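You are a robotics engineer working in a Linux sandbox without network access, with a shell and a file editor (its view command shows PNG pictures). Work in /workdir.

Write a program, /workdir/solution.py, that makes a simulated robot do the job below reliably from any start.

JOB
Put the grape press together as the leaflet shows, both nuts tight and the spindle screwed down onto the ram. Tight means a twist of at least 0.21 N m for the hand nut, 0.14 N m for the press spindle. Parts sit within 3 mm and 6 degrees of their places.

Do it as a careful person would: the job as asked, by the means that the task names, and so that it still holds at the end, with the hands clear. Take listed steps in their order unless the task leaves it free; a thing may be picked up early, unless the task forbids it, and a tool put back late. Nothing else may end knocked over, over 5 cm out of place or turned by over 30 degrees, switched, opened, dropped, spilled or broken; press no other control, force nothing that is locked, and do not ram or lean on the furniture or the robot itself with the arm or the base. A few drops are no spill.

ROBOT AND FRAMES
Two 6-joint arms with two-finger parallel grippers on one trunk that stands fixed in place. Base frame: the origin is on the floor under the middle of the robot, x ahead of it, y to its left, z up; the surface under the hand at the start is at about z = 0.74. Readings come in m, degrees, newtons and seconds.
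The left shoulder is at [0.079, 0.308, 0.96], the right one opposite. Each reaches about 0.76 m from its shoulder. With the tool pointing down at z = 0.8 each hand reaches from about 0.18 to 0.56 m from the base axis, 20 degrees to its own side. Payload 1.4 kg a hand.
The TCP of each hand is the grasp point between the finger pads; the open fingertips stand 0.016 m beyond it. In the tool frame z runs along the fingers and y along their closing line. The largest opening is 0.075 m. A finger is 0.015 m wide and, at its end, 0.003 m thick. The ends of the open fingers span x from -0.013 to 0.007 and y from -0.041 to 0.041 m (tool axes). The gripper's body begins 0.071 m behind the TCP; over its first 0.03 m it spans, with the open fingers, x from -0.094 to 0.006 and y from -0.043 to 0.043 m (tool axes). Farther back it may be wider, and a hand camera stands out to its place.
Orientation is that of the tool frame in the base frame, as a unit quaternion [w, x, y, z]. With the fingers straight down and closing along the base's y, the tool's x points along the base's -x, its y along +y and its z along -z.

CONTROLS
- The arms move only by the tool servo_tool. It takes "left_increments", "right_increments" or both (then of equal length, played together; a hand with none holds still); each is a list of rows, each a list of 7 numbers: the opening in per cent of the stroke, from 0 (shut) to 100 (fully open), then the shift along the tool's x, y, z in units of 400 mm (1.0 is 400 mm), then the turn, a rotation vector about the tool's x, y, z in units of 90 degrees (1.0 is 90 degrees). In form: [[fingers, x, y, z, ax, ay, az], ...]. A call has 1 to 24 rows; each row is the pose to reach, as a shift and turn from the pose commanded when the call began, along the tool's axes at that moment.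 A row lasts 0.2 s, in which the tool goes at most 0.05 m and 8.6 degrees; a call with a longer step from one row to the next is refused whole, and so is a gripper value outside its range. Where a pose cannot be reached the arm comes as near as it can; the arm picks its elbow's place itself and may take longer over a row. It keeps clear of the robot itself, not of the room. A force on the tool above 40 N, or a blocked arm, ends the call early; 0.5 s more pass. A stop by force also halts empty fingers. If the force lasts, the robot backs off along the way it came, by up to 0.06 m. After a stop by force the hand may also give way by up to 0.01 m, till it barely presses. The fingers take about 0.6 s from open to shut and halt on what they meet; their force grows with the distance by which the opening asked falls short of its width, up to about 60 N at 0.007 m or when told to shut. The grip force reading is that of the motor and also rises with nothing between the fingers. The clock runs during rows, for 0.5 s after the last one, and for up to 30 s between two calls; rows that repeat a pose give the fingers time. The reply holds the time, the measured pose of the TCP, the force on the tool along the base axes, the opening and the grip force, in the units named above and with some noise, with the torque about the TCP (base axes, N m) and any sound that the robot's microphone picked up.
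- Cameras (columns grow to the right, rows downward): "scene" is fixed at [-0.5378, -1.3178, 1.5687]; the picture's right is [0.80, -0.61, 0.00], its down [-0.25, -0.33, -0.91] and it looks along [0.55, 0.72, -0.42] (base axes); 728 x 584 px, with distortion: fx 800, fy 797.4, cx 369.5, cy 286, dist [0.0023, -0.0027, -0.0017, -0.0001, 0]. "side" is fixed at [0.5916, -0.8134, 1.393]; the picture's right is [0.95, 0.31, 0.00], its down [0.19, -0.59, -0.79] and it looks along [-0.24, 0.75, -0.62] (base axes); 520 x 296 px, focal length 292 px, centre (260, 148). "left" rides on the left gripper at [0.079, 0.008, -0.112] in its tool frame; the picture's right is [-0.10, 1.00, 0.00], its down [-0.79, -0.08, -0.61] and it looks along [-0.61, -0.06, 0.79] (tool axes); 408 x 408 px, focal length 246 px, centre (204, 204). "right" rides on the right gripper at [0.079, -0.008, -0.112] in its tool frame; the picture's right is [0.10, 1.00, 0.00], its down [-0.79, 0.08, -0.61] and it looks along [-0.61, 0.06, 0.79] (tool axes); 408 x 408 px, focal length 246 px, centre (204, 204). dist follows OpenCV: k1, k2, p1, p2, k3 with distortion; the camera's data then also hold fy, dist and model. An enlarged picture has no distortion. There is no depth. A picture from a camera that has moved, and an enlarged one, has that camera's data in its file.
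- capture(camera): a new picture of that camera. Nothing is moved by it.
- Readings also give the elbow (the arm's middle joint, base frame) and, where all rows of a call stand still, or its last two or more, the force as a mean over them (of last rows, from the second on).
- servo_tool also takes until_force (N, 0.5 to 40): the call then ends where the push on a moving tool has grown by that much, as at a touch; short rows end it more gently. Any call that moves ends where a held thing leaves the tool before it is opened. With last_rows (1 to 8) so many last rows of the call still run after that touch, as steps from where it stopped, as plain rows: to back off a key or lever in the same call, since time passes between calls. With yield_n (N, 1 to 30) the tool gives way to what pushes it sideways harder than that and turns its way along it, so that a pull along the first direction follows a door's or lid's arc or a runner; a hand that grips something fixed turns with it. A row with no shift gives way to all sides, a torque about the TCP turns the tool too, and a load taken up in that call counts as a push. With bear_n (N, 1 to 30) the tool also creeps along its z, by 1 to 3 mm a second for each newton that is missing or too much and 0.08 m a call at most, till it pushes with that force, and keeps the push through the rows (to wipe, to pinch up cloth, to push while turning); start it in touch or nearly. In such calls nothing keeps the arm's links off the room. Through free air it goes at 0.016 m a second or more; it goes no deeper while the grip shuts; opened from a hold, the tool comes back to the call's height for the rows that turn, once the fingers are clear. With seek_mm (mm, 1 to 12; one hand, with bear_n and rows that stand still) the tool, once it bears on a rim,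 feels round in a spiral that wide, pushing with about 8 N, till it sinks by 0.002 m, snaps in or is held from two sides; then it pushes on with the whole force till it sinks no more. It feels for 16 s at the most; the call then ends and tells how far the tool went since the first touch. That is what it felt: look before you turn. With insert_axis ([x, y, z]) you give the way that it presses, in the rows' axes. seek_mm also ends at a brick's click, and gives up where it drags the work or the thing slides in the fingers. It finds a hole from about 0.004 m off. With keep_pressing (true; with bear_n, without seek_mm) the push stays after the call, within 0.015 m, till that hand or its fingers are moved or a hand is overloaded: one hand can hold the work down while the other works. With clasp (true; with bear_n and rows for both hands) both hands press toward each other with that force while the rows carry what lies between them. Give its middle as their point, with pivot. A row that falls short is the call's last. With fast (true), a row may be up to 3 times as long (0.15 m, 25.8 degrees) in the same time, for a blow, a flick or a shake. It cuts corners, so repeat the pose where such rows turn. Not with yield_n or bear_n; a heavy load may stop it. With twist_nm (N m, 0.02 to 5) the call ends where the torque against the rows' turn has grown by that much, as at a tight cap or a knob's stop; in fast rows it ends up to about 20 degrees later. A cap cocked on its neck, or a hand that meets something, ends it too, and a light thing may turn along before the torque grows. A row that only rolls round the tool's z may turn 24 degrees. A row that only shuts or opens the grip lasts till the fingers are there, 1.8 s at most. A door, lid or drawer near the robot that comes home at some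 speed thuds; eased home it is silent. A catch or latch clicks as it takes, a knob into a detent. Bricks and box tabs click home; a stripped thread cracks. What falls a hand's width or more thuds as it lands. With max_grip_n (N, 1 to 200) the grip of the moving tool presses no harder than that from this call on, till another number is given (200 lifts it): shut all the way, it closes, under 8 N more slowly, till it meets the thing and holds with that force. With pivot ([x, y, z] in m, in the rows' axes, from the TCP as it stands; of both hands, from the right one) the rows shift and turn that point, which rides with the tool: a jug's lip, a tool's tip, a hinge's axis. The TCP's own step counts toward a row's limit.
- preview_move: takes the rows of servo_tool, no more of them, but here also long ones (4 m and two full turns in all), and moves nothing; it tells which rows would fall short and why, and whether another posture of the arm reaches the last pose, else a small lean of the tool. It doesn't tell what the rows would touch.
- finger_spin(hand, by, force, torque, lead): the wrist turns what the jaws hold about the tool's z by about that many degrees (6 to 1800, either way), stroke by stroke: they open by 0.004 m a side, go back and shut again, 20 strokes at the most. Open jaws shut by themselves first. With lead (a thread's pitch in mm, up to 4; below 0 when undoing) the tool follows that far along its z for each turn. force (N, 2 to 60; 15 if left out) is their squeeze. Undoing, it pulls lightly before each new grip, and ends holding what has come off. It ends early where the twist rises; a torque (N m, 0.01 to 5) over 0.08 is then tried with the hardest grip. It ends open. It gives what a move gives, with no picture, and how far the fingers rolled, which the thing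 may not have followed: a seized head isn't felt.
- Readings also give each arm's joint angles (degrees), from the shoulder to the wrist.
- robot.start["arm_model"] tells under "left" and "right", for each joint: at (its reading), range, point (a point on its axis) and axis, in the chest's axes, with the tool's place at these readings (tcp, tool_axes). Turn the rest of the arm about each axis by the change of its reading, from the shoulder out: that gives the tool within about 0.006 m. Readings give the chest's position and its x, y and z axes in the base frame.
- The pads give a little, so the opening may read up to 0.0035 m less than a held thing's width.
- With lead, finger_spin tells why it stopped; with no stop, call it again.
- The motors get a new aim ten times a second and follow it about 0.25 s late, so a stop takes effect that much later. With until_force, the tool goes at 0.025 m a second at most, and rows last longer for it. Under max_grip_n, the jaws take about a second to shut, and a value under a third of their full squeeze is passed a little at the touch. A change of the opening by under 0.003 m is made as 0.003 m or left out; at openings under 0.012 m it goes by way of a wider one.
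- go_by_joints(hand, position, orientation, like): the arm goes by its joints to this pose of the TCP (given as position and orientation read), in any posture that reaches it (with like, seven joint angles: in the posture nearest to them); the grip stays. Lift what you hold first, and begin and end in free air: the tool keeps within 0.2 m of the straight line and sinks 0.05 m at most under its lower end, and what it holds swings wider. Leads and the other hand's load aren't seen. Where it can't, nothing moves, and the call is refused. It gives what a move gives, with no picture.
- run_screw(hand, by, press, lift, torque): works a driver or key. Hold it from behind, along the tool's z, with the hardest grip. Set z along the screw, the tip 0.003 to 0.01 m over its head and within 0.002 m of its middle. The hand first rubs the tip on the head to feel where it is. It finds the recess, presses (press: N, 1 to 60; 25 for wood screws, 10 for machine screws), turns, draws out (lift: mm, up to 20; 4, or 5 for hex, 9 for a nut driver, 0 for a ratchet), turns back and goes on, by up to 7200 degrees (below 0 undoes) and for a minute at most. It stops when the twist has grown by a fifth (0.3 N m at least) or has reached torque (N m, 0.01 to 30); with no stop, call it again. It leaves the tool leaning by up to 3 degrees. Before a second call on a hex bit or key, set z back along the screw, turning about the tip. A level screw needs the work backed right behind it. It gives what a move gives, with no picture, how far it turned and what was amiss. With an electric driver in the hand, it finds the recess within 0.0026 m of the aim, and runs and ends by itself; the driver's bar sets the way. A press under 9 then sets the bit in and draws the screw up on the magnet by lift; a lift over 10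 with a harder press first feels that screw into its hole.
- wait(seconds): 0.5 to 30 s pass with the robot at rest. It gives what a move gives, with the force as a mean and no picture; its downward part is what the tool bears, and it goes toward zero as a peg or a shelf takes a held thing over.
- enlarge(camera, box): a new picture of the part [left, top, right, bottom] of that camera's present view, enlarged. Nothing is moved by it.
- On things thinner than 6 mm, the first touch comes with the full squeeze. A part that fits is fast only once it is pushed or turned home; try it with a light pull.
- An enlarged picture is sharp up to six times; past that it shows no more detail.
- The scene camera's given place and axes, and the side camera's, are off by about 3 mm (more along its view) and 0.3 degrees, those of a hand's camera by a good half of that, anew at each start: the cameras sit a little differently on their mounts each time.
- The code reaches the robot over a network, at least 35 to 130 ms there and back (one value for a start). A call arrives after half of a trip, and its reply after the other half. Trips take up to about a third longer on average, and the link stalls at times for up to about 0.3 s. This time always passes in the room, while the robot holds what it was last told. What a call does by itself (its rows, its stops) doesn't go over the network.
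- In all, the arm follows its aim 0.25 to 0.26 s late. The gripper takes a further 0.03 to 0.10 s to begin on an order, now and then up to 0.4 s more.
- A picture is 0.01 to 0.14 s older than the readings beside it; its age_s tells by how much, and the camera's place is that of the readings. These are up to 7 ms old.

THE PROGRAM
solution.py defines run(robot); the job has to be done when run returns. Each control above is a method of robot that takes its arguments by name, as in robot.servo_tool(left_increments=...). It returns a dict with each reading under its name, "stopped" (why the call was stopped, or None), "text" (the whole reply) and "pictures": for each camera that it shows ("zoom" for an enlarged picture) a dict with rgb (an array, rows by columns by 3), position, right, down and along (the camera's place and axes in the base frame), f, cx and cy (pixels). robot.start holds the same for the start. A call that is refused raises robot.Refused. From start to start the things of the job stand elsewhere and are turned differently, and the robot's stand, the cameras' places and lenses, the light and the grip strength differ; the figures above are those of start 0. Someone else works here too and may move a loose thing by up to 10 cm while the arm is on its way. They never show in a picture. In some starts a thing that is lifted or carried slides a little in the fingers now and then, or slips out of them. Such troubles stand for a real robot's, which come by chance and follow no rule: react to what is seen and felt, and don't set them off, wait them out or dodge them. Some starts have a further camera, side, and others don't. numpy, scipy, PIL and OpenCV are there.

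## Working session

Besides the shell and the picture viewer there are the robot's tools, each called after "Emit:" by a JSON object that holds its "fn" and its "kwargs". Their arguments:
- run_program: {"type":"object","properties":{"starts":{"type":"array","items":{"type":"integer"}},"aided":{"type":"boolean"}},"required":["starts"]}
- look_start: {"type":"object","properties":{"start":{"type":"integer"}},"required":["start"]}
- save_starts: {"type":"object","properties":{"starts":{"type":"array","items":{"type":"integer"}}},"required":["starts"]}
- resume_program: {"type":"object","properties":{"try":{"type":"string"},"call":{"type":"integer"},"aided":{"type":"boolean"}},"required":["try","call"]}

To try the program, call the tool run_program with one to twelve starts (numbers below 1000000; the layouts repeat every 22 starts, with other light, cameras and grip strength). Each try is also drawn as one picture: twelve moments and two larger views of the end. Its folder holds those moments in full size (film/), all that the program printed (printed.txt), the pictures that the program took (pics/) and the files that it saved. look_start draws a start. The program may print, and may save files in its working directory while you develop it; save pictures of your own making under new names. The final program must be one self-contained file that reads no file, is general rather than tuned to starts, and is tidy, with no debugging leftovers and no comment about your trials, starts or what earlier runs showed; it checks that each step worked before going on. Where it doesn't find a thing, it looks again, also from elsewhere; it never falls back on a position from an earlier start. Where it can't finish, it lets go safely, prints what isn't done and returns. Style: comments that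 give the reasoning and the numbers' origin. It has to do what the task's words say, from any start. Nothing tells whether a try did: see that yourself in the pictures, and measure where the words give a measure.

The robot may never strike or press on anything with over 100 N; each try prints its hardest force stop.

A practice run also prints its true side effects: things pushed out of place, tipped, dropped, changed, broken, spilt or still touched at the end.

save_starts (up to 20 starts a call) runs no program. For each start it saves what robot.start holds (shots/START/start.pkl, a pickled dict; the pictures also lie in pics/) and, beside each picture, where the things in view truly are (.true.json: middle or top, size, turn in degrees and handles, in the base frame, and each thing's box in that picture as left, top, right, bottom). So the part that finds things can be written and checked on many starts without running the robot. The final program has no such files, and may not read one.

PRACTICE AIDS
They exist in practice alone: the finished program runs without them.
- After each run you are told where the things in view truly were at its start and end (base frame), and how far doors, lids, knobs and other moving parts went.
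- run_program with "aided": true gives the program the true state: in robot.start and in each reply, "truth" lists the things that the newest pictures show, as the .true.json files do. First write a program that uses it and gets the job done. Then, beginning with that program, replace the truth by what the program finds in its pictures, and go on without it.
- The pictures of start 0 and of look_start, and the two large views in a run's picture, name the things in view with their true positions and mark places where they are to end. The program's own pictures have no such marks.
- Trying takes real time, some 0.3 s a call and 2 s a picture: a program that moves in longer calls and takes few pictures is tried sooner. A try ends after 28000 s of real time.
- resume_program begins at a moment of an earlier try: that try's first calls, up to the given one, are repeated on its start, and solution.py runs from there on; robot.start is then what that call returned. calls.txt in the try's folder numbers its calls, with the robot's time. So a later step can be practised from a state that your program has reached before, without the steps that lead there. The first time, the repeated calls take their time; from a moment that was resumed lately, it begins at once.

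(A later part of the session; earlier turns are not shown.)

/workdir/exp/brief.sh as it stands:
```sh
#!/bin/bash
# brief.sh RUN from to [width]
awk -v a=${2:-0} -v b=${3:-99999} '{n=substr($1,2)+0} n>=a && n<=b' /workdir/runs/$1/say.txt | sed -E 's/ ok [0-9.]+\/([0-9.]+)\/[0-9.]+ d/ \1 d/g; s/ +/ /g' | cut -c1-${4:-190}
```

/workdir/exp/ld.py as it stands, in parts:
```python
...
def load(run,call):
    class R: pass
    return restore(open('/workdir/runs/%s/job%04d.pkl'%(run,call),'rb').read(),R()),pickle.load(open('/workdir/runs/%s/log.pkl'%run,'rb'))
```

```bash
cd /workdir; exp/brief.sh 025_start3 1085 1300 150 | grep -v "settle\|travel" | tail -50; echo; exp/brief.sh 025_start9 945 1075 130 | grep -v "settle\|travel\|SURV\|GOAL\|STOP" | head -40
```

```text
[1094] study spin 0.95 d1.1, z:spin 0.88 d0.3 miss(1.1 0.9 -0.7|-0.6 0.5 -0.0)
[1095] PICK left spindle at [358. 355.4 781.7] cost 1.9 t=1568
[1099] study spin 0.93 d0.5, z:spin 0.90 d0.2 
[1102] study spin 0.94 d0.4, z:spin 0.91 d0.2 
[1109] study spin 0.87 d1.5, z:spin 0.83 d0.2 tilt180
[1109] held (-0.2 0.1 -0.9|-0.4 -0.4 -0.6) open 11.0 tilt 60
[1109] PUT left spindle None [375.4 251. 745. ] t=1586
[1113] study spin 0.89 d0.1, z:spin 0.82 d0.2 miss(19.0 -18.6 4.5|-0.5 -0.2 -0.0)
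[1116] study spin 0.88 d0.0, z:spin 0.84 d0.1 miss(15.6 -18.8 3.4|-0.5 -0.2 -0.0)
[1120] study spin 0.89 d0.0, z:spin 0.82 d0.1 miss(2.9 -4.3 -0.2|-0.1 -0.3 -0.0)
[1122] creep [0. 0. 7.] 2 lag 0.4 (-1.2 -0.1 0.4|0.2 0.4 -0.2)
[1122] lower True (-1.2 -0.1 -0.6|0.2 0.4 -0.2)
[1127] study spin 0.86 d0.7, z:spin 0.83 d0.1 miss(0.2 -0.4 -0.3|-0.1 -0.1 -0.0)
[1128] PICK left spindle at [394.7 284.7 757.2] cost 0.4 t=1613
[1132] study spin 0.88 d2.1, z:spin 0.81 d0.3 tilt73
[1137] study spin 0.88 d0.2, z:spin 0.80 d0.1 tilt73
[1144] study spin 0.86 d1.9, z:spin 0.83 d0.4 tilt74
[1144] held (-2.7 -0.4 -0.2|-0.3 0.3 0.2) open 48.2 tilt 33
[1144] PUT left spindle crossbar [513. 129.4 879.5] t=1629
[1148] study cros 1.00 d0.4, spin 0.89 d0.2, z:cros 1.00 d0.1, z:spin 0.88 d0.1 miss(3.2 -2.2 35.4|-0.5 -0.2 -0.0) err[-0.1 -1.6 0.4] t2
[1151] study cros 1.00 d0.1, spin 0.89 d0.0, z:cros 0.99 d0.2, z:spin 0.88 d0.0 miss(3.0 -0.1 17.9|-0.2 -0.2 -0.0) err[-0.6 -1.5 0.9] t2
[1155] creep [ 0. -0. 8.] 3 lag -0.0 (-0.4 0.2 -0.0|0.0 0.0 0.0)
[1157] study cros 1.00 d0.0, spin 0.87 d0.0, z:cros 0.98 d0.1, z:spin 0.84 d0.0 miss(1.0 -1.1 10.8|-0.1 0.0 -0.0) err[-0.4 -1.4 0.8] t1
[1167] creep [ 0. -0. 12.] 4 lag 1.2 (-1.2 0.9 1.2|-0.1 0.3 0.2)
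[1167] lower True (-1.2 0.9 0.2|-0.1 0.3 0.2)
[1172] study cros 1.00 d0.2, spin 0.91 d0.5, z:cros 1.00 d0.3, z:spin 0.89 d0.5 miss(0.2 -0.7 -0.2|0.3 0.3 -0.0) err[-0.6 -0.8 0.8] t0
[1173] SCREW left spindle lean 40 [ 45. -75.] t=1657
[1176] study spin 0.93 d1.2, z:spin 0.93 d0.1 tilt0
[1179] study spin 0.91 d0.0, z:spin 0.88 d0.0 tilt0
[1183] twist 6 False [ 1. 11. 7.] (0.8 3.7 -2.9|0.7 0.4 1.0)
[1188] twist 6 False [ 0. 16. 8.] (1.5 1.9 -0.2|0.3 0.1 1.2)
[1193] twist 6 False [1. 2. 1.] (1.5 2.1 1.5|0.2 0.1 0.7)
[1198] study cros 0.99 d0.1, spin 0.91 d1.9, z:cros 0.99 d0.1, z:spin 0.88 d0.1 miss(-0.6 -0.2 17.7|-0.0 0.7 0.0) err[-0.2 -0. 0.7] t0
[1200] twist 6 False [2. 8. 8.] (1.7 2.0 2.6|0.1 -0.3 0.7)
[1205] twist 6 False [-1. 17. 4.] (1.5 2.3 0.1|0.7 0.0 1.1)
[1210] twist 6 False [ 3. 18. 5.] (1.3 2.8 -0.4|0.8 0.0 0.9)
[1215] study cros 0.99 d0.1, spin 0.90 d2.0, z:cros 0.99 d0.4, z:spin 0.89 d0.1 miss(-0.7 -0.0 12.6|-0.1 0.9 0.0) err[0.1 0.1 0.5] t0
[1217] twist 6 False [-2. 1. 2.] (1.3 1.9 2.0|0.4 -0.1 0.8)
[1222] twist 6 False [0. 8. 7.] (1.4 2.5 0.4|0.5 0.1 0.9)
[1227] twist 6 False [ 7. 16. 5.] (1.6 1.5 -0.4|0.5 -0.1 1.1)
[1232] study cros 0.99 d0.2, spin 0.89 d1.9, z:cros 0.99 d0.1, z:spin 0.89 d0.1 miss(-0.8 -0.1 7.6|-0.2 1.1 0.0) err[0. 0. 0.6] t0
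[1234] twist 6 False [-3. 18. 5.] (1.0 2.0 1.7|-0.0 -0.2 1.2)
[1239] twist 6 False [2. 8. 6.] (1.3 2.7 -0.7|0.7 -0.0 1.0)
[1244] twist 6 False [-2. 12. 5.] (1.8 1.9 -0.8|0.8 0.0 0.9)
[1249] study cros 0.99 d0.1, spin 0.87 d2.0, z:cros 0.99 d0.1, z:spin 0.88 d0.1 miss(-1.0 -0.1 2.6|-0.2 1.2 0.0) err[-0.1 0.1 0.6] t0
[1251] twist 6 False [0. 5. 5.] (1.6 1.7 2.1|0.5 -0.1 0.6)
[1256] STOP stopped in row 13 (left hand): the torque grew by the amount asked; the commanded pose is now the measured one
[1256] twist 6 True [ 6. -3. -18.] (0.3 -1.0 1.4|-0.7 0.4 47.5)
[1262] twist 45 False [50. 60. 94.] (1.0 2.2 -0.1|-0.3 -1.0 1.9)
[1267] study cros 0.99 d0.0, spin 0.93 d0.8, z:cros 0.98 d0.0, z:spin 0.92 d0.1 miss(1.0 0.2 0.1|0.2 -1.3 0.0) err[-0.1 0. 1.1] t0

[949] study pan 0.93 d0.3, nut 0.96 d0.1, z:pan 0.97 d0.2, z:nut 0.88 d0.2 miss(-0.4 0.5 2.5|0.1 0.0 0.0) err[ 0.6 -0.7 -0.6] t0
[952] twist 10 False [-2. 24. 3.] (-0.0 0.2 -0.2|-0.1 -0.1 1.0)
[959] twist 10 False [-5. 0. 4.] (0.3 0.0 -0.1|-0.4 0.3 0.9)
[966] twist 10 False [-2. 7. 4.] (0.1 -0.6 -0.1|-0.7 -0.1 0.9)
[972] study pan 0.94 d0.1, nut 0.96 d0.1, z:pan 0.97 d0.1, z:nut 0.88 d0.1 miss(0.4 -0.4 0.5|-0.1 -0.1 0.0) err[ 0.4 -0.7 -0.6] t0
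[974] TROUBLE the left arm was stopped: stopped in row 21 (left hand): the held thing left the tool; the commanded pose is now the
[977] SCREW left nut lean 0 [105. -75.] t=1305
[981] study nut 0.89 d0.1, z:nut 0.87 d0.1 tilt0
[984] study nut 0.95 d0.1, z:nut 0.90 d0.0 tilt0
[989] TROUBLE the left arm was stopped: stopped in row 14 (left hand): the held thing left the tool; the commanded pose is now the
[993] SCREW left nut lean 0 [105. -75.] t=1328
[996] study nut 0.95 d0.1, z:nut 0.88 d0.0 tilt0
[999] study nut 0.95 d0.1, z:nut 0.90 d0.0 tilt0
[1002] TROUBLE the left arm was stopped: stopped in row 15 (left hand): the held thing left the tool; the commanded pose is now th
[1005] SCREW left nut lean 0 [105. -75.] t=1347
[1009] study nut 0.96 d0.0, z:nut 0.87 d0.0 tilt0
[1012] study nut 0.95 d0.0, z:nut 0.90 d0.1 tilt0
[1015] TROUBLE the left arm was stopped: stopped in row 14 (left hand): the held thing left the tool; the commanded pose is now th
[1019] SCREW left nut lean 0 [105. -75.] t=1369
[1022] study nut 0.95 d0.0, z:nut 0.88 d0.0 tilt0
[1025] study nut 0.95 d0.1, z:nut 0.87 d0.0 tilt0
[1028] TROUBLE the left arm was stopped: stopped in row 16 (left hand): the held thing left the tool; the commanded pose is now th
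[1032] SCREW left nut lean 0 [105. -75.] t=1389
[1035] study nut 0.94 d0.0, z:nut 0.88 d0.1 tilt0
[1038] study nut 0.96 d0.1, z:nut 0.88 d0.1 tilt0
[1041] TROUBLE the left arm was stopped: stopped in row 14 (left hand): the held thing left the tool; the commanded pose is now th
[1045] SCREW left nut lean 0 [105. -75.] t=1409
[1048] study nut 0.95 d0.1, z:nut 0.86 d0.1 tilt0
[1051] study nut 0.95 d0.0, z:nut 0.87 d0.2 tilt0
[1054] TROUBLE the left arm was stopped: stopped in row 14 (left hand): the held thing left the tool; the commanded pose is now th
[1058] SCREW left nut lean 0 [105. -75.] t=1428
[1061] study nut 0.94 d0.0, z:nut 0.85 d0.1 tilt0
[1064] study nut 0.94 d0.1, z:nut 0.87 d0.1 tilt0
[1070] twist 10 False [ 5. -1. 13.] (0.6 -1.7 -0.6|-0.7 -0.0 1.0)
```

```bash
cd /workdir && exp/brief.sh 025_start1 505 530 170; echo;  exp/brief.sh 025_start2 1030 1062 170
```

```text
[509] study pan 0.96 d0.4, tube 0.95 d0.4, z:pan 0.98 d0.0, z:tube 0.96 d0.4 miss(0.5 -0.3 0.1|0.0 0.0 0.0) err[-0.6 0.1 -0.4] t0
[510] GOAL crossbar
[510] SURVEY missing []
[512] travel 1 (-0.6 2.6 4.4|0.4 -0.4 0.1)
[512] PICK right crossbar at [ 412.6 -300. 751.4] cost 0.0 t=617
[513] travel 1 (0.2 2.4 -5.7|-0.2 -0.0 0.3)
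[515] study cros 1.00 d2.6, z:cros 1.00 d0.4 tilt0
[520] settle (0.5 -1.1 5.8|-0.1 -0.2 0.3) 4 (-0.6 -0.7 -0.4|-0.2 0.2 -0.1)
[522] study cros 1.00 d0.8, z:cros 1.00 d0.1 tilt0
[522] settle (-0.2 -0.9 0.4|-0.2 0.1 -0.2) 0 (-0.2 -0.9 0.4|-0.2 0.1 -0.2)
[523] settle (-0.3 0.7 0.2|0.1 -0.1 0.1) 0 (-0.3 0.7 0.2|0.1 -0.1 0.1)
[527] study cros 0.97 d0.8, z:cros 0.97 d0.3 tilt1
[527] held (0.0 0.2 0.4|-0.4 1.7 -179.7) open 29.9 tilt 1
[527] TROUBLE no crossbar can be brought to its place
[530] GOAL crossbar
[530] SURVEY missing []
[530] TROUBLE no crossbar can be brought to its place

[1033] study pan no 0.01/1.00/0.73 d0.0, nut 0.94 d0.6, z:pan no 0.01/0.94/0.73 d0.0, z:nut 0.87 d0.1 miss(-0.9 0.4 0.6|-0.0 -0.3 -0.0) err[-0.7 1.5 -0.5] t0
[1033] GOAL nut
[1033] SURVEY missing []
[1035] travel 2 (-1.2 1.2 3.7|1.8 -0.4 0.2)
[1035] PICK right nut at [673.8 -34.9 748.9] cost 0.5 t=1183
[1037] travel 2 (-1.2 -0.2 1.4|0.1 -0.3 -0.0)
[1039] study nut no 0.20/0.98/0.70 d0.0, z:nut 0.78 d4.1 tilt0
[1042] settle (-1.0 -1.7 -3.5|-0.6 0.5 -0.2) 2 (-0.7 -0.7 -1.5|-0.4 -0.1 -0.2)
[1044] study tilt0
[1044] LOSE nut [673.8 -35.2 748.9]
[1044] TROUBLE the nut isn't seen where it should be
[1045] GOAL nut
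[1046] travel 1 (0.9 6.7 1.5|0.1 -0.5 -0.0)
[1049] confirm nut True 1.00/0.99/0.99 z 0.83/0.99 [671. -41. 749.] tilt 0 [-1.9 2.6 -0.2] 
[1049] SURVEY missing []
[1049] PICK right nut at [671. -41.4 748.9] cost 0.5 t=1196
[1050] travel 1 (-0.2 -1.2 0.6|0.1 0.2 -0.2)
[1052] study tilt0
[1052] LOSE nut [671. -41.4 748.9]
[1052] TROUBLE the nut isn't seen where it should be
[1053] GOAL nut
[1054] travel 1 (0.8 -0.0 -1.5|-0.1 -0.4 -0.2)
[1057] confirm nut True 1.00/0.99/0.99 z 0.84/0.99 [671. -40. 749.] tilt 0 [-2. 3.8 -0.3] 
[1057] SURVEY missing []
[1057] PICK right nut at [670.9 -40.2 748.9] cost 2.5 t=1208
[1058] travel 1 (0.8 0.1 -0.1|0.0 -0.1 -0.0)
[1060] study tilt0
[1060] LOSE nut [670.9 -40.3 748.9]
[1060] TROUBLE the nut isn't seen where it should be
[1061] GOAL nut
[1062] travel 1 (1.2 1.7 0.9|-0.0 -0.4 -0.2)
```

```bash
cd /workdir && exp/brief.sh 025_start9 1195 1300 150 | grep -v "settle\|travel" | tail -9; echo; exp/brief.sh 025_start2 84 110 140| grep -v "settle\|travel"; echo; exp/brief.sh 025_start2 385 412 140; echo; exp/brief.sh 025_start2 575 612 140| grep -v "travel"; echo; exp/brief.sh 025_start3 165 205 140 | grep -v "settle\|travel"; echo; exp/brief.sh 025_start3 548 570 140 | grep -v "settle\|travel"
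```

```text
[1221] twist 6 False [ 0. 10. 5.] (0.5 2.4 0.8|0.6 -0.2 0.4)
[1226] twist 6 False [ 4. 18. 5.] (0.4 2.6 -0.3|0.7 0.0 0.7)
[1231] twist 6 False [2. 3. 5.] (0.4 2.2 0.1|0.7 -0.1 0.4)
[1236] study cros 0.99 d0.1, spin 0.94 d2.0, z:cros 1.00 d0.1, z:spin 0.92 d0.0 miss(-0.6 -0.1 0.2|-0.1 0.5 -0.0) err[-0.2 -0.1 0.2] t0
[1238] twist 45 False [ 9. 36. 24.] (1.1 1.6 2.5|0.2 -0.3 0.8)
[1239] twist 45 False [-11. -32. 22.] (1.5 2.0 2.6|0.2 -0.1 1.8)
[1240] twist 45 False [ 2. 25. 23.] (1.2 1.7 2.6|0.3 -0.5 1.6)
[1241] twist 45 False [36. 44. 72.] (1.5 2.3 2.3|0.0 -0.5 3.1)
[1246] study cros 0.99 d0.0, spin 0.95 d0.3, z:cros 0.99 d0.0, z:spin 0.93 d0.1 miss(-0.6 -0.2 -0.2|-0.2 0.4 0.0) err[-0.2 -0.2 0.8] t0

[95] study pan 0.92 d4.9, z:pan 0.93 d0.1 tilt0
[96] TUGGED [521.6 172.3 740.3] 174.02649995643534
[96] PICK left strainer dish at [398.5 405.7 748.5] cost 0.0 t=134
[99] LOSE strainer dish [398.1 405.7 748.5]
[100] study dish GONE 1.00/0.18/0.98 d0.0 tilt0
[100] TROUBLE the strainer dish isn't seen where it should be
[101] GOAL strainer dish
[105] confirm strainer dish True 1.00/0.91/0.98 z 1.00/0.98 [427. 341. 749.] tilt 0 [-2.7 6.6 0.6] 
[105] SURVEY missing []
[105] PICK left strainer dish at [427.4 340.6 748.5] cost 0.0 t=142
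[108] study dish 1.00 d0.3, z:dish 1.00 d0.1 tilt0

[385] study pan 0.91 d1.2, half 0.90 d0.2, z:pan 0.96 d0.1, z:half 0.90 d0.1 miss(9.6 2.0 103.8|-0.2 -0.1 -0.2) err[-0. 1.9 -1.7] t0
[386] settle (-1.4 0.8 -5.1|0.3 0.8 0.2) 0 (-1.4 0.8 -5.1|0.3 0.8 0.2)
[388] study pan 0.92 d0.4, half 0.88 d0.2, z:pan 0.93 d0.1, z:half 0.89 d0.1 miss(13.8 -0.1 100.0|-0.3 -0.7 -0.4) err[-0.5 2.4 -2.1] t1
[390] settle (-0.5 1.3 -4.7|0.1 0.7 -0.0) 1 (-0.2 0.6 -3.0|0.1 0.4 0.0)
[392] study pan 0.98 d0.3, half 0.94 d0.1, z:pan 0.99 d0.1, z:half 0.91 d0.1 miss(12.0 -0.5 29.7|-0.1 -0.3 -0.3) err[ 0.1 1.8 -1.6] t1
[396] creep [-0. 0. 12.5] 4 lag 0.8 (1.5 -1.7 0.8|-0.1 -0.4 -0.1)
[398] study pan 0.99 d0.5, half 0.94 d0.1, z:pan 0.98 d0.2, z:half 0.90 d0.1 miss(13.4 -0.6 15.1|-0.1 -0.4 -0.3) err[-0.3 2. -1.2] t1
[402] creep [11.9 -1.2 0. ] 4 lag 0.2 (0.3 0.4 0.9|0.2 0.0 -0.1)
[404] study pan 0.95 d1.0, half 0.91 d0.1, z:pan 0.97 d0.1, z:half 0.88 d0.1 miss(-2.1 0.4 14.1|0.0 0.4 -0.1) err[ 0.5 1.3 -1.7] t0
[406] TROUBLE something holds the left arm up
[409] GOAL basket half
[409] SURVEY missing []
[409] PUT left basket half pan [521.7 172.3 752.6] t=420
[410] travel 1 (0.3 0.2 1.0|-0.2 -0.3 -0.1)
[412] study pan 0.90 d1.4, half 0.89 d0.1, z:pan 0.94 d0.1, z:half 0.91 d0.1 miss(8.4 -1.1 103.8|-0.3 -0.4 -0.3) err[-0. 0.9 -1.5] t1

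[578] study pan 0.79 d0.9, stap 1.00 d1.3, z:pan 0.86 d0.1, z:stap 1.00 d0.7 miss(-0.5 0.6 1.0|-0.1 0.8 -0.1) err[ 4.5 -0.7 -0.4] t0
[579] GOAL staple
[579] SURVEY missing []
[580] PICK right staple at [ 601.5 -219.6 745.9] cost 0.6 t=580
[583] study stap 0.86 d13.1, z:stap 0.80 d1.1 tilt90
[585] settle (1.5 0.8 2.4|0.0 -0.5 0.1) 1 (0.3 -1.0 0.2|0.1 0.1 -0.2)
[587] study stap 0.86 d1.7, z:stap 0.87 d0.6 tilt90
[588] settle (-2.2 -1.6 -0.5|-0.0 -0.3 0.1) 1 (0.3 0.5 2.1|0.1 0.1 0.1)
[591] settle (-0.6 1.3 -1.5|-0.2 -0.2 0.4) 2 (-0.7 0.9 -1.7|0.1 0.2 -0.2)
[595] TROUBLE the fingers didn't shut on the staple as they should
[596] GOAL staple
[596] SURVEY missing []
[596] PICK right staple at [ 591.8 -235.3 745.9] cost 0.7 t=597
[599] study stap 0.77 d1.2, z:stap 0.91 d5.0 tilt90
[600] settle (0.4 -1.3 1.6|-0.0 -0.4 0.2) 0 (0.4 -1.3 1.6|-0.0 -0.4 0.2)
[602] study stap 0.87 d0.5, z:stap 0.85 d0.7 tilt90
[602] settle (0.6 -1.6 0.3|-0.0 -0.3 0.2) 0 (0.6 -1.6 0.3|-0.0 -0.3 0.2)
[605] settle (2.7 -0.3 3.3|-0.1 -1.1 0.4) 2 (0.2 -0.3 1.1|-0.0 -0.1 0.3)
[610] study stap 0.95 d1.2, z:stap 0.95 d0.9 tilt90
[610] held (-8.6 -0.0 25.1|167.5 -0.7 64.2) open 31.1 tilt 20
[610] PUT right staple pan [513. 95.7 808.7] t=609

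[165] creep [ 0. 0. 12.5] 4 lag 0.1 (-0.3 -0.0 0.1|-0.0 -0.0 0.0)
[167] study pan 0.87 d0.1, half 0.92 d0.1, z:pan 0.90 d0.1, z:half 0.89 d0.0 miss(-0.4 1.1 2.0|0.0 -0.0 0.0) err[ 0.4 -0.1 -1.4] t0
[174] creep [0. 0. 3.] 1 lag 2.1 (1.4 -0.1 2.1|-0.2 -0.6 0.2)
[174] lower True (1.4 -0.1 1.1|-0.2 -0.6 0.2)
[179] study pan 0.91 d0.7, half 0.92 d2.1, z:pan 0.91 d0.1, z:half 0.90 d0.2 miss(-1.4 -1.0 -0.1|0.1 0.1 -0.0) err[ 0.3 0.1 -0.6] t0
[180] GOAL basket half
[180] SURVEY missing []
[180] PICK left basket half at [655.3 513.1 782.4] cost 0.8 t=252
[184] study half no 0.76/0.65/0.76 d0.0, z:half no 0.77/0.60/0.67 d0.0 tilt0
[184] LOSE basket half [655. 513.1 782.3]
[184] TROUBLE the basket half isn't seen where it should be
[185] GOAL basket half
[189] confirm basket half True 1.00/0.95/0.97 z 0.97/0.95 [639. 525. 782.] tilt 0 [ 2.2 -1.2 0.3] 
[189] SURVEY missing []
[189] PICK left basket half at [637.6 523.7 782.4] cost 1.1 t=262
[191] LOSE staple [796.8 496.5 746. ]
[192] study half 0.99 d3.3, stap GONE 0.75/0.19/0.07 d0.0, z:half 0.99 d0.4 tilt0
[192] TROUBLE something has been moved
[194] GOAL basket half
[194] SURVEY missing ['staple']
[194] PICK left basket half at [636.4 523.6 782.5] cost 1.4 t=274
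[198] study half 0.99 d2.2, z:half 1.00 d0.3 tilt0
[203] study half 0.99 d0.9, z:half 0.97 d0.5 tilt0

[549] study pan 0.94 d1.9, tube 0.97 d1.0, z:pan 0.98 d0.1, z:tube 1.00 d0.3 miss(-0.5 -0.2 0.1|0.2 0.0 0.0) err[-0.4 -0.1 -0.4] t0
[550] GOAL crossbar
[550] SURVEY missing []
[550] PICK left crossbar at [331.7 94.2 751.1] cost 0.3 t=640
[554] study cros 0.99 d3.0, z:cros 1.00 d0.3 tilt0
[559] study cros no 0.77/0.99/0.53 d0.0, z:cros no 0.77/1.00/0.53 d0.0 tilt0
[559] LOSE crossbar [331.8 92.6 751.1]
[559] TROUBLE the crossbar isn't seen where it should be
[560] GOAL crossbar
[564] confirm crossbar True 1.00/1.00/1.00 z 0.97/1.00 [332. 94. 752.] tilt 0 [-1.5 -0.5 0.6] 
[564] SURVEY missing []
[564] PICK left crossbar at [331.7 94.3 751.1] cost 0.4 t=654
[567] study cros no 0.79/0.97/0.53 d0.0, z:cros no 0.79/0.98/0.54 d0.0 tilt0
[567] LOSE crossbar [331.7 94.4 751.1]
[567] TROUBLE the crossbar isn't seen where it should be
[568] GOAL crossbar
```

```bash
cd /workdir && exp/brief.sh 025_start9 262 330 140 | grep -v "settle\|travel"; echo; exp/brief.sh 025_start1 200 222 140; echo; exp/brief.sh 025_start3 680 700 140; python3 - <<'E'
import pickle
st,EV=pickle.load(open('/workdir/runs/025_start1/events.pkl','rb')); last=None
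for e in EV:
    for t in e['truth']:
        if t['name']=='press spindle' and t['centre']!=last: last=t['centre']; print(e['call'],e['name'],e.get('side'),t['centre'],t['yaw'])
E
```

```text
[265] study pan 0.97 d0.4, stap 1.00 d0.6, z:pan no 0.00/0.00/0.00 d0.0, z:stap 0.99 d0.5 miss(0.1 0.3 0.3|0.4 -0.1 0.0) err[-0.7 0.1 -1. ] 
[265] GOAL staple
[265] SURVEY missing []
[266] PICK right staple at [ 594.4 -150.1 758.6] cost 0.8 t=315
[269] study stap 0.96 d0.6, z:stap 0.98 d0.2 tilt0
[269] TROUBLE something has been moved
[270] GOAL staple
[270] SURVEY missing []
[270] PICK right staple at [ 610.5 -130.8 758.6] cost 0.9 t=321
[273] study stap 0.99 d0.2, z:stap 0.89 d0.4 tilt0
[276] study stap no 0.42/1.00/0.97 d0.0, z:stap 0.92 d0.2 tilt0
[282] study stap 0.98 d1.1, z:stap 0.91 d0.2 tilt2
[282] held (-9.3 -0.0 9.5|-116.8 1.6 -136.8) open 11.1 tilt 39
[282] PUT right staple parts holder [556.1 -51.8 757.9] t=332
[286] study hold 1.00 d1.6, stap 0.96 d0.1, z:hold 1.00 d0.9, z:stap 0.95 d0.1 miss(0.6 -4.5 47.6|1.8 -0.1 0.1) err[ 1.6 1. -1.7] t2
[286] TROUBLE the right arm doesn't reach
[288] GOAL staple
[288] SURVEY missing []
[288] PUT right staple None [395. 145. 740.] t=342
[292] study stap 0.97 d0.1, z:stap 0.94 d0.1 miss(1.7 0.1 20.0|-0.4 -1.1 -0.5)
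[295] study stap 0.94 d0.0, z:stap 0.94 d0.1 miss(3.2 -0.1 21.5|-0.3 -0.6 0.1)
[300] study stap 0.91 d0.1, z:stap 0.97 d0.0 miss(0.0 -1.1 6.7|-0.2 0.3 0.4)
[302] creep [0. 0. 7.] 2 lag 1.6 (1.1 1.4 1.6|0.3 -0.1 -0.1)
[302] lower True (1.1 1.4 0.6|0.3 -0.1 -0.1)
[306] LOSE staple [397.1 144.3 759.6]
[307] study stap GONE 1.00/0.40/0.22 d0.0 miss(-0.6 2.2 1.0|0.0 0.4 -0.1)
[307] TROUBLE the staple isn't seen where it should be
[308] GOAL staple
[313] confirm staple True 1.00/0.98/0.99 z 0.99/0.98 [468. 102. 746.] tilt 90 [10.5 17.8 0. ] 
[313] SURVEY missing []
[313] PICK left staple at [468.5 101.8 746. ] cost 2.4 t=368
[316] study stap 0.96 d0.6, z:stap 0.96 d0.9 tilt90
[321] study stap 0.99 d0.1, z:stap 0.97 d0.3 tilt90
[326] study stap 0.98 d0.6, z:stap 0.94 d0.3 tilt91
[326] held (0.2 0.3 1.2|0.2 0.1 -0.4) open 31.1 tilt 30
[326] PUT left staple None [ 325. -188.6 746. ] t=385
[330] study stap 1.00 d0.1, z:stap 1.00 d0.2 miss(-3.4 20.7 2.3|-0.1 0.2 -0.3)

[200] study half 0.94 d1.0, z:half 0.98 d0.3 tilt90
[200] settle (-0.8 -1.5 -0.2|-0.0 0.4 0.1) 0 (-0.8 -1.5 -0.2|-0.0 0.4 0.1)
[202] settle (1.2 0.7 -0.9|0.3 -0.4 0.0) 1 (0.3 0.1 -0.4|0.1 -0.1 0.1)
[206] study half 0.92 d12.5, z:half 0.96 d1.2 tilt91
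[206] held (0.1 1.6 -3.1|9.6 -5.2 3.1) open 27.6 tilt 19
[206] PUT left basket half None [395. 461.1 740. ] t=309
[208] travel 2 (0.2 -0.0 0.2|-0.3 -0.9 0.1)
[210] study half 0.98 d0.2, z:half 0.99 d0.1 miss(0.6 1.7 24.6|-0.9 0.2 0.6)
[212] settle (-3.6 -0.1 -4.3|0.1 2.1 -0.3) 1 (-0.2 -0.3 -1.1|-0.0 0.5 -0.3)
[214] study half 0.98 d0.0, z:half 0.99 d0.1 miss(-0.4 -0.9 25.7|-0.6 0.1 0.5)
[217] TROUBLE something holds the left arm up
[220] GOAL basket half
[220] SURVEY missing []
[220] PUT left basket half None [360. 461.1 740. ] t=326
[221] travel 1 (0.1 -0.2 3.2|0.3 -0.5 0.1)

[680] creep [ 0. 0. 19.] 6 lag -0.2 (2.1 -1.3 -0.2|-0.1 -0.5 -0.1)
[680] lower True (2.1 -1.3 -1.2|-0.1 -0.5 -0.1)
[685] study pan 0.95 d0.6, nut 0.95 d0.5, z:pan 0.99 d0.1, z:nut 0.84 d0.5 miss(1.2 -1.4 -1.0|-0.3 -0.4 0.0) err[ 0.6 1.7 -1.1] t0
[685] SCREW left nut lean 20 [ 60. -75.] t=778
[686] travel 1 (0.6 -0.5 0.3|0.1 -0.6 -0.1)
[688] study nut 0.96 d0.3, z:nut 0.82 d0.1 tilt0
[689] settle (-0.1 1.4 0.2|0.4 0.3 0.0) 0 (-0.1 1.4 0.2|0.4 0.3 0.0)
[691] study nut 0.94 d0.1, z:nut 0.80 d0.1 tilt0
[691] settle (0.0 1.5 0.2|0.6 0.2 -0.0) 0 (0.0 1.5 0.2|0.6 0.2 -0.0)
[697] TROUBLE something holds the left arm up
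[699] GOAL nut
[699] SURVEY missing []
[699] SCREW left nut lean 20 [ 60. -75.] t=793
[700] travel 1 (0.7 -0.1 3.4|-0.1 -0.7 0.2)
3 look left [0.559, -0.228, 0.757] 77.0
525 glance right [0.546, -0.223, 0.757] 138.0
```

```bash
cd /workdir && wc -l src/*.py && cat src/b_arm.py
```

```text
   123 src/a_math.py
   271 src/b_arm.py
   351 src/c_shapes.py
   297 src/d_vision.py
   112 src/e_kinds.py
   120 src/f_belief.py
   419 src/g_world.py
   235 src/h_plan.py
   337 src/i_work.py
   217 src/j_job.py
  2482 total


# ---------------------------------------------------------------------------
# The arms. Link lengths and joint ranges are those of robot.start["arm_model"], put in one
# form for both sides: yaw, three pitches, wrist yaw and roll.
# ---------------------------------------------------------------------------
SHOULDER = np.array([0.06, 0.3, 0.0])       # the left yaw axis, from the chest
SHOULDER_OFFSET, UPPER_ARM, WRIST_LINK = 0.02, 0.264, 0.074
FOREARM = np.array([-0.06, 0.0, 0.245])
WRIST_TO_TCP = np.array([0.044, 0.0, 0.1663])
# The yaw is kept to the front, and the elbow (straight at 14 degrees) always a little bent.
LOWEST = np.array([-115, -86, 27, -86, -84, -116]) * DEG
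HIGHEST = np.array([115, 116, 172, 86, 84, 116]) * DEG
# How far each joint's friction lets it stand from its command, as the readings show.
PLAY = np.array([0.2, 0.8, 0.5, 0.45, 0.45, 0.47]) * DEG
STIR = 0.04 * DEG                                   # less than this, a joint isn't asked to move
STIFFNESS = np.array([80, 80, 80, 10, 10, 10])      # N m per radian, from how far a push bends the arm
FRICTION_FORCE = 20                                 # N; a reading above this is no longer the joints' friction
STROKE = 0.075
ROW_SHIFT, ROW_TURN, MOST_ROWS = 0.048, 8.4 * DEG, 24   # just within what servo_tool takes

# A finger's sections as the cameras show them, in mm in the tool frame: z, front x, back x, thickness.
FINGER = np.array([[16, 6, -5, 2.5], [0, 6.5, -14.5, 4.5], [-20, 8, -32.5, 9.5], [-52, 6, -60, 22]])


def spins(axis, angles):
    """A stack of poses, turned about base axis 0, 1 or 2."""
    i, j = (axis + 1) % 3, (axis + 2) % 3
    T = np.tile(np.eye(4), np.shape(angles) + (1, 1))
    T[..., i, i] = T[..., j, j] = np.cos(angles)
    T[..., j, i] = np.sin(angles)
    T[..., i, j] = -T[..., j, i]
    return T


def finger_balls():
    """Balls (x, y, z, radius) that fill the finger on the +y side of a shut gripper."""
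    balls = []
    for z in (14.5, 10.5, 6, 0, -7, -15, -24, -35, -47):
        front, back, thick = (np.interp(-z, -FINGER[:, 0], FINGER[:, k]) for k in (1, 2, 3))
        count = math.ceil((front - back - thick) / max(4.0, 0.7 * thick)) + 1
        balls += [(x, thick / 2, z, thick / 2) for x in np.linspace(front - thick / 2, back + thick / 2, count)]
    return np.array(balls + [(-68, 10, -52, 10), (-84, 10, -52, 10)]) * MM


def body_balls(sign):
    """Balls for the gripper's body, its roll motor, and the camera on its stalk."""
    balls = [(x, y, -76, 17) for x in (-8, -32, -56, -80) for y in (-40, -14, 14, 40)]
    balls += [(-44, 0, z, 35) for z in (-105, -135)]
    balls += [(x, 4 * sign, -123, 7) for x in range(0, 71, 14)] + [(86, 8 * sign, -121, 14)]
    return np.array(balls) * MM


FINGER_BALLS = finger_balls()
FINGERS = 2 * len(FINGER_BALLS)
LINK_BALLS = {1: np.array([(0, 0, z, 45) for z in (120, 180)] + [(0, 0, 264, 55)]) * MM,
              2: np.array([(-55, 0, 20, 52)] + [(-60, 0, z, 34) for z in (75, 115, 155, 195)] + [(-60, 0, 245, 45)]) * MM,
              3: np.array([(0, 0, 74, 40), (-45, 0, 70, 36)]) * MM}


class Chain:
    """The geometry of one arm. Every method takes single values or stacks of them."""

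    def __init__(self, side, chest):
        self.sign = 1 if side == "left" else -1
        self.base = np.asarray(chest, float) + SHOULDER * [1, self.sign, 1]
        self.body = body_balls(self.sign)

    def frames(self, q):
        """The frame of each joint, then that of the tool."""
        q = np.asarray(q)
        offsets = self.base, X * SHOULDER_OFFSET, Z * UPPER_ARM, FOREARM, Z * WRIST_LINK, 0 * Z
        frames, T = [], np.eye(4)
        for k, (axis, offset) in enumerate(zip((2, 1, 1, 1, 0, 2), offsets)):
            T = T @ shift(*offset) @ spins(axis, q[..., k])
            frames.append(T)
        return frames + [T @ shift(*WRIST_TO_TCP)]

    def tool(self, q):
        return self.frames(q)[-1]

    def jacobian(self, q):
        """How the TCP shifts and the tool turns (base axes) with each joint."""
        frames = self.frames(q)
        axes = [T[:3, axis] for T, axis in zip(frames, (2, 1, 1, 1, 0, 2))]
        return np.array([np.r_[np.cross(a, frames[-1][:3, 3] - T[:3, 3]), a] for a, T in zip(axes, frames)]).T

    def joints(self, T):
        """The elbow-up joints for a tool pose. Out of reach, the elbow comes out straight."""
        R = T[..., :3, :3]
        wrist = T[..., :3, 3] - R @ WRIST_TO_TCP - self.base
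        yaw = np.arctan2(wrist[..., 1], wrist[..., 0])
        L = spins(2, -yaw)[..., :3, :3] @ R
        pitch = np.arctan2(L[..., 0, 2], L[..., 2, 2]) % math.tau
        sideways = -np.arcsin(np.clip(L[..., 1, 2], -1, 1))
        roll = np.arctan2(L[..., 1, 0], L[..., 1, 1])
        out = np.hypot(wrist[..., 0], wrist[..., 1]) - SHOULDER_OFFSET - WRIST_LINK * np.sin(pitch)
        up = wrist[..., 2] - WRIST_LINK * np.cos(pitch)
        a, b = UPPER_ARM, norm(FOREARM)
        bend = np.arccos(np.clip((out ** 2 + up ** 2 - a * a - b * b) / (2 * a * b), -1, 1))
        shoulder = np.arctan2(out, up) - np.arctan2(b * np.sin(bend), a + b * np.cos(bend))
        elbow = bend + math.atan2(-FOREARM[0], FOREARM[2])
        return np.stack([yaw, shoulder, elbow, pitch - shoulder - elbow, sideways, roll], axis=-1)

    def balls(self, q, opening):
        """Centres and radii of balls that fill the arm: first the fingers, then the body, then the links."""
        frames = self.frames(q)
        finger = FINGER_BALLS + [0, opening / 2, 0, 0]
        groups = [(frames[-1], np.vstack([finger, finger * [1, -1, 1, 1], self.body]))]
        groups += [(frames[k], balls) for k, balls in LINK_BALLS.items()]
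        centres = [balls[:, :3] @ np.swapaxes(T[..., :3, :3], -1, -2) + T[..., None, :3, 3] for T, balls in groups]
        return np.concatenate(centres, axis=-2), np.concatenate([balls[:, 3] for _, balls in groups])


def slack(q):
    """How far the joint nearest to an end of its range is from it; below zero, the pose is out of reach."""
    return np.minimum(q - LOWEST, HIGHEST - q).min(axis=-1)


def read_pose(reply, side):
    w, *v = unit(reply[side + "_orientation"])
    return shift(*reply[side + "_position"]) @ turn(unit(v) * 2 * math.atan2(norm(v), w))


class Trouble(Exception):
    """A step didn't work out. The job takes stock and tries it again."""


class Arm(Chain):
    """Drives one arm to joint values as they are read, making up for the joints' friction and sag.

    A joint stays put while its command lies within a band round it, and trails at that band's end when
    it moves. The band's middle and half width (play) are learnt as the arm works.
    """

    def __init__(self, robot, side):
        super().__init__(side, robot.start["chest position"])
        self.robot, self.side = robot, side
        self.note(robot.start)
        self.command = self.read.copy()
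        self.width = STROKE                  # the opening asked for
        self.weight, self.lever = 0.0, 0 * Z
        self.forget()

    def forget(self):
        self.band = np.c_[np.zeros(6), PLAY]
        self.band_doubt = np.tile(np.diag([0.3 * DEG, 0.2 * DEG]) ** 2, (6, 1, 1))

    def note(self, reply):
        self.read = read_pose(reply, self.side)
        self.q = self.joints(self.read)
        self.angles = list(reply[self.side + "_joint angles"])
        self.opening = reply[self.side + "_opening"]
        self.force = norm(reply[self.side + "_ft_force"])
        self.torque = np.array(reply[self.side + "_ft_torque"])

    def arrived(self, reply, command, expected=None):
        """Takes in the reply to a move. True if it was stopped by what was `expected`; other stops are Trouble."""
        self.note(reply)
        stopped = reply["stopped"]
        self.command = self.read.copy() if stopped else command     # as the robot has it
        if stopped and not (expected and expected in stopped):
            raise Trouble(f"the {self.side} arm was stopped: {stopped}")
        return bool(stopped)

    def send(self, poses, widths=None, **options):
        """Commands the poses, a row each. True if they were ended by the twist that was asked for."""
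        plan = list(zip(poses, widths or [self.width] * len(poses)))
        for first in range(0, len(plan), MOST_ROWS):
            part = plan[first:first + MOST_ROWS]
            steps = [(inv(self.command) @ T, width) for T, width in part]
            rows = [[100 * width / STROKE, *(D[:3, 3] / 0.4), *(turn_of(D) / (90 * DEG))] for D, width in steps]
            reply = self.robot.servo_tool(**{self.side + "_increments": np.array(rows).tolist()}, **options)
            command, self.width = part[-1]
            if self.arrived(reply, command, "torque grew" if "twist_nm" in options else None):
                return True
        return False

    def rows_through(self, commands, pace=1.0):
        """Poses through the joint commands, as few as rows of `pace` times the full length allow."""
        poses, q = [self.command], self.joints(self.command)
        for goal in commands:
            for count in itertools.count(1):
                more = list(self.tool(np.linspace(q, goal, count + 1)[1:]))
                steps = np.array([gap(A, B) for A, B in zip(poses[-1:] + more, more)])
                if max(lengths(steps[:, :3]).max() / ROW_SHIFT, lengths(steps[:, 3:]).max() / ROW_TURN) <= pace:
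                    break
            poses, q = poses + more, goal
        return poses[1:]

    def carry(self, mass, point=(0, 0, 0)):
        """Tells the arm what it bears from now on, and where in the tool frame."""
        self.weight, self.lever = 9.81 * mass, np.array(point)
        self.band_doubt[1:4, 0, 0] += (0.2 * DEG) ** 2

    def sag(self, q):
        """How far the command has to lie from each joint for it to be in the middle of its band."""
        lift = np.r_[Z, np.cross(self.tool(q)[:3, :3] @ self.lever, Z)] * self.weight
        return self.band[:, 0] + lift @ self.jacobian(q) / STIFFNESS

    def lead(self, path):
        """Commands for a joint path, each at the end of the band toward which its joint moves."""
        play = self.band[:, 1]
        ahead = np.clip(self.joints(self.command) - self.q - self.sag(self.q), -play, play)
        commands, last = [], self.q
        for q in path:
            moving = np.abs(q - last) > STIR
            ahead = np.where(moving, play * np.sign(q - last), ahead)
            if not commands:
                commands.append(last + self.sag(last) + ahead)      # takes up the play, so all joints start together
            last = np.where(moving, q, last)
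            commands.append(last + self.sag(last) + ahead)
        return commands

    def follow(self, path, pace=1.0, **options):
        """Moves along a joint path."""
        far = min(1.0, norm(path[-1] - self.q) / (60 * DEG))
        self.band_doubt += far * np.diag([0.2 * DEG, 0.08 * DEG]) ** 2
        poses = self.rows_through(self.lead(path), pace)
        return self.send(poses + poses[-1:], **options)

    def jump(self, command):
        """A short step by joints: it is truer than rows are, and doesn't build on the last command."""
        T = self.tool(command)
        half = turn_of(T) / 2
        quaternion = [math.cos(norm(half)), *(unit(half) * math.sin(norm(half))).tolist()]
        try:
            reply = self.robot.go_by_joints(hand=self.side, position=T[:3, 3].tolist(), orientation=quaternion,
                                            like=self.angles)
        except self.robot.Refused:
            self.send(self.rows_through([command]))
        else:
            self.arrived(reply, T)

    def step(self, q):
        """One jump toward joint values. How far each joint gets tells where its band ends."""
        before, command = self.q, self.lead([q])[-1]
        self.jump(command)
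        way = np.sign(q - before) * (np.abs(q - before) > STIR)
        # A joint that didn't stir has its band's end a little farther still.
        stuck = (self.q - before) * way < 0.75 * STIR
        surprise = command - self.q - self.sag(self.q) - way * (self.band[:, 1] - 2 * STIR * stuck)
        for k in np.flatnonzero(way):
            h, P = np.array([1, way[k]]), self.band_doubt[k] + np.diag([0.05 * DEG, 0.01 * DEG]) ** 2
            gain = P @ h / (h @ P @ h + (0.13 * DEG) ** 2)
            self.band[k] += gain * surprise[k]
            self.band_doubt[k] = P - np.outer(gain, h @ P)
        self.band[:, 1] = np.clip(self.band[:, 1], 0.3 * PLAY, 3 * PLAY)

    def settle(self, q, within, tip=(0, 0, 0)):
        """Corrects in free air until `tip` (tool frame) is read that near its place, sideways.

        Height counts half as much, and a turn by a lever of 0.04 m.
        """
        goal, sizes = self.tool(q) @ shift(*tip), []
        for _ in range(6):
            error = gap(self.read @ shift(*tip), goal)
            sizes.append(max(norm(error[:2]), abs(error[2]) / 2, 0.04 * norm(error[3:])))
            if self.force > FRICTION_FORCE or (len(sizes) > 2 and sizes[-1] > max(4 * MM, within, 0.7 * sizes[-3])):
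                self.forget()
                raise Trouble(f"something holds the {self.side} arm up")
            if sizes[-1] < within:
                break
            self.step(q)

    def relax(self):
        """Puts the command in the middle of the friction band, so that the arm pushes on nothing."""
        self.jump(self.q + self.sag(self.q))

    def fingers(self, width, **options):
        self.send([self.command], [min(width, STROKE)], **options)
```

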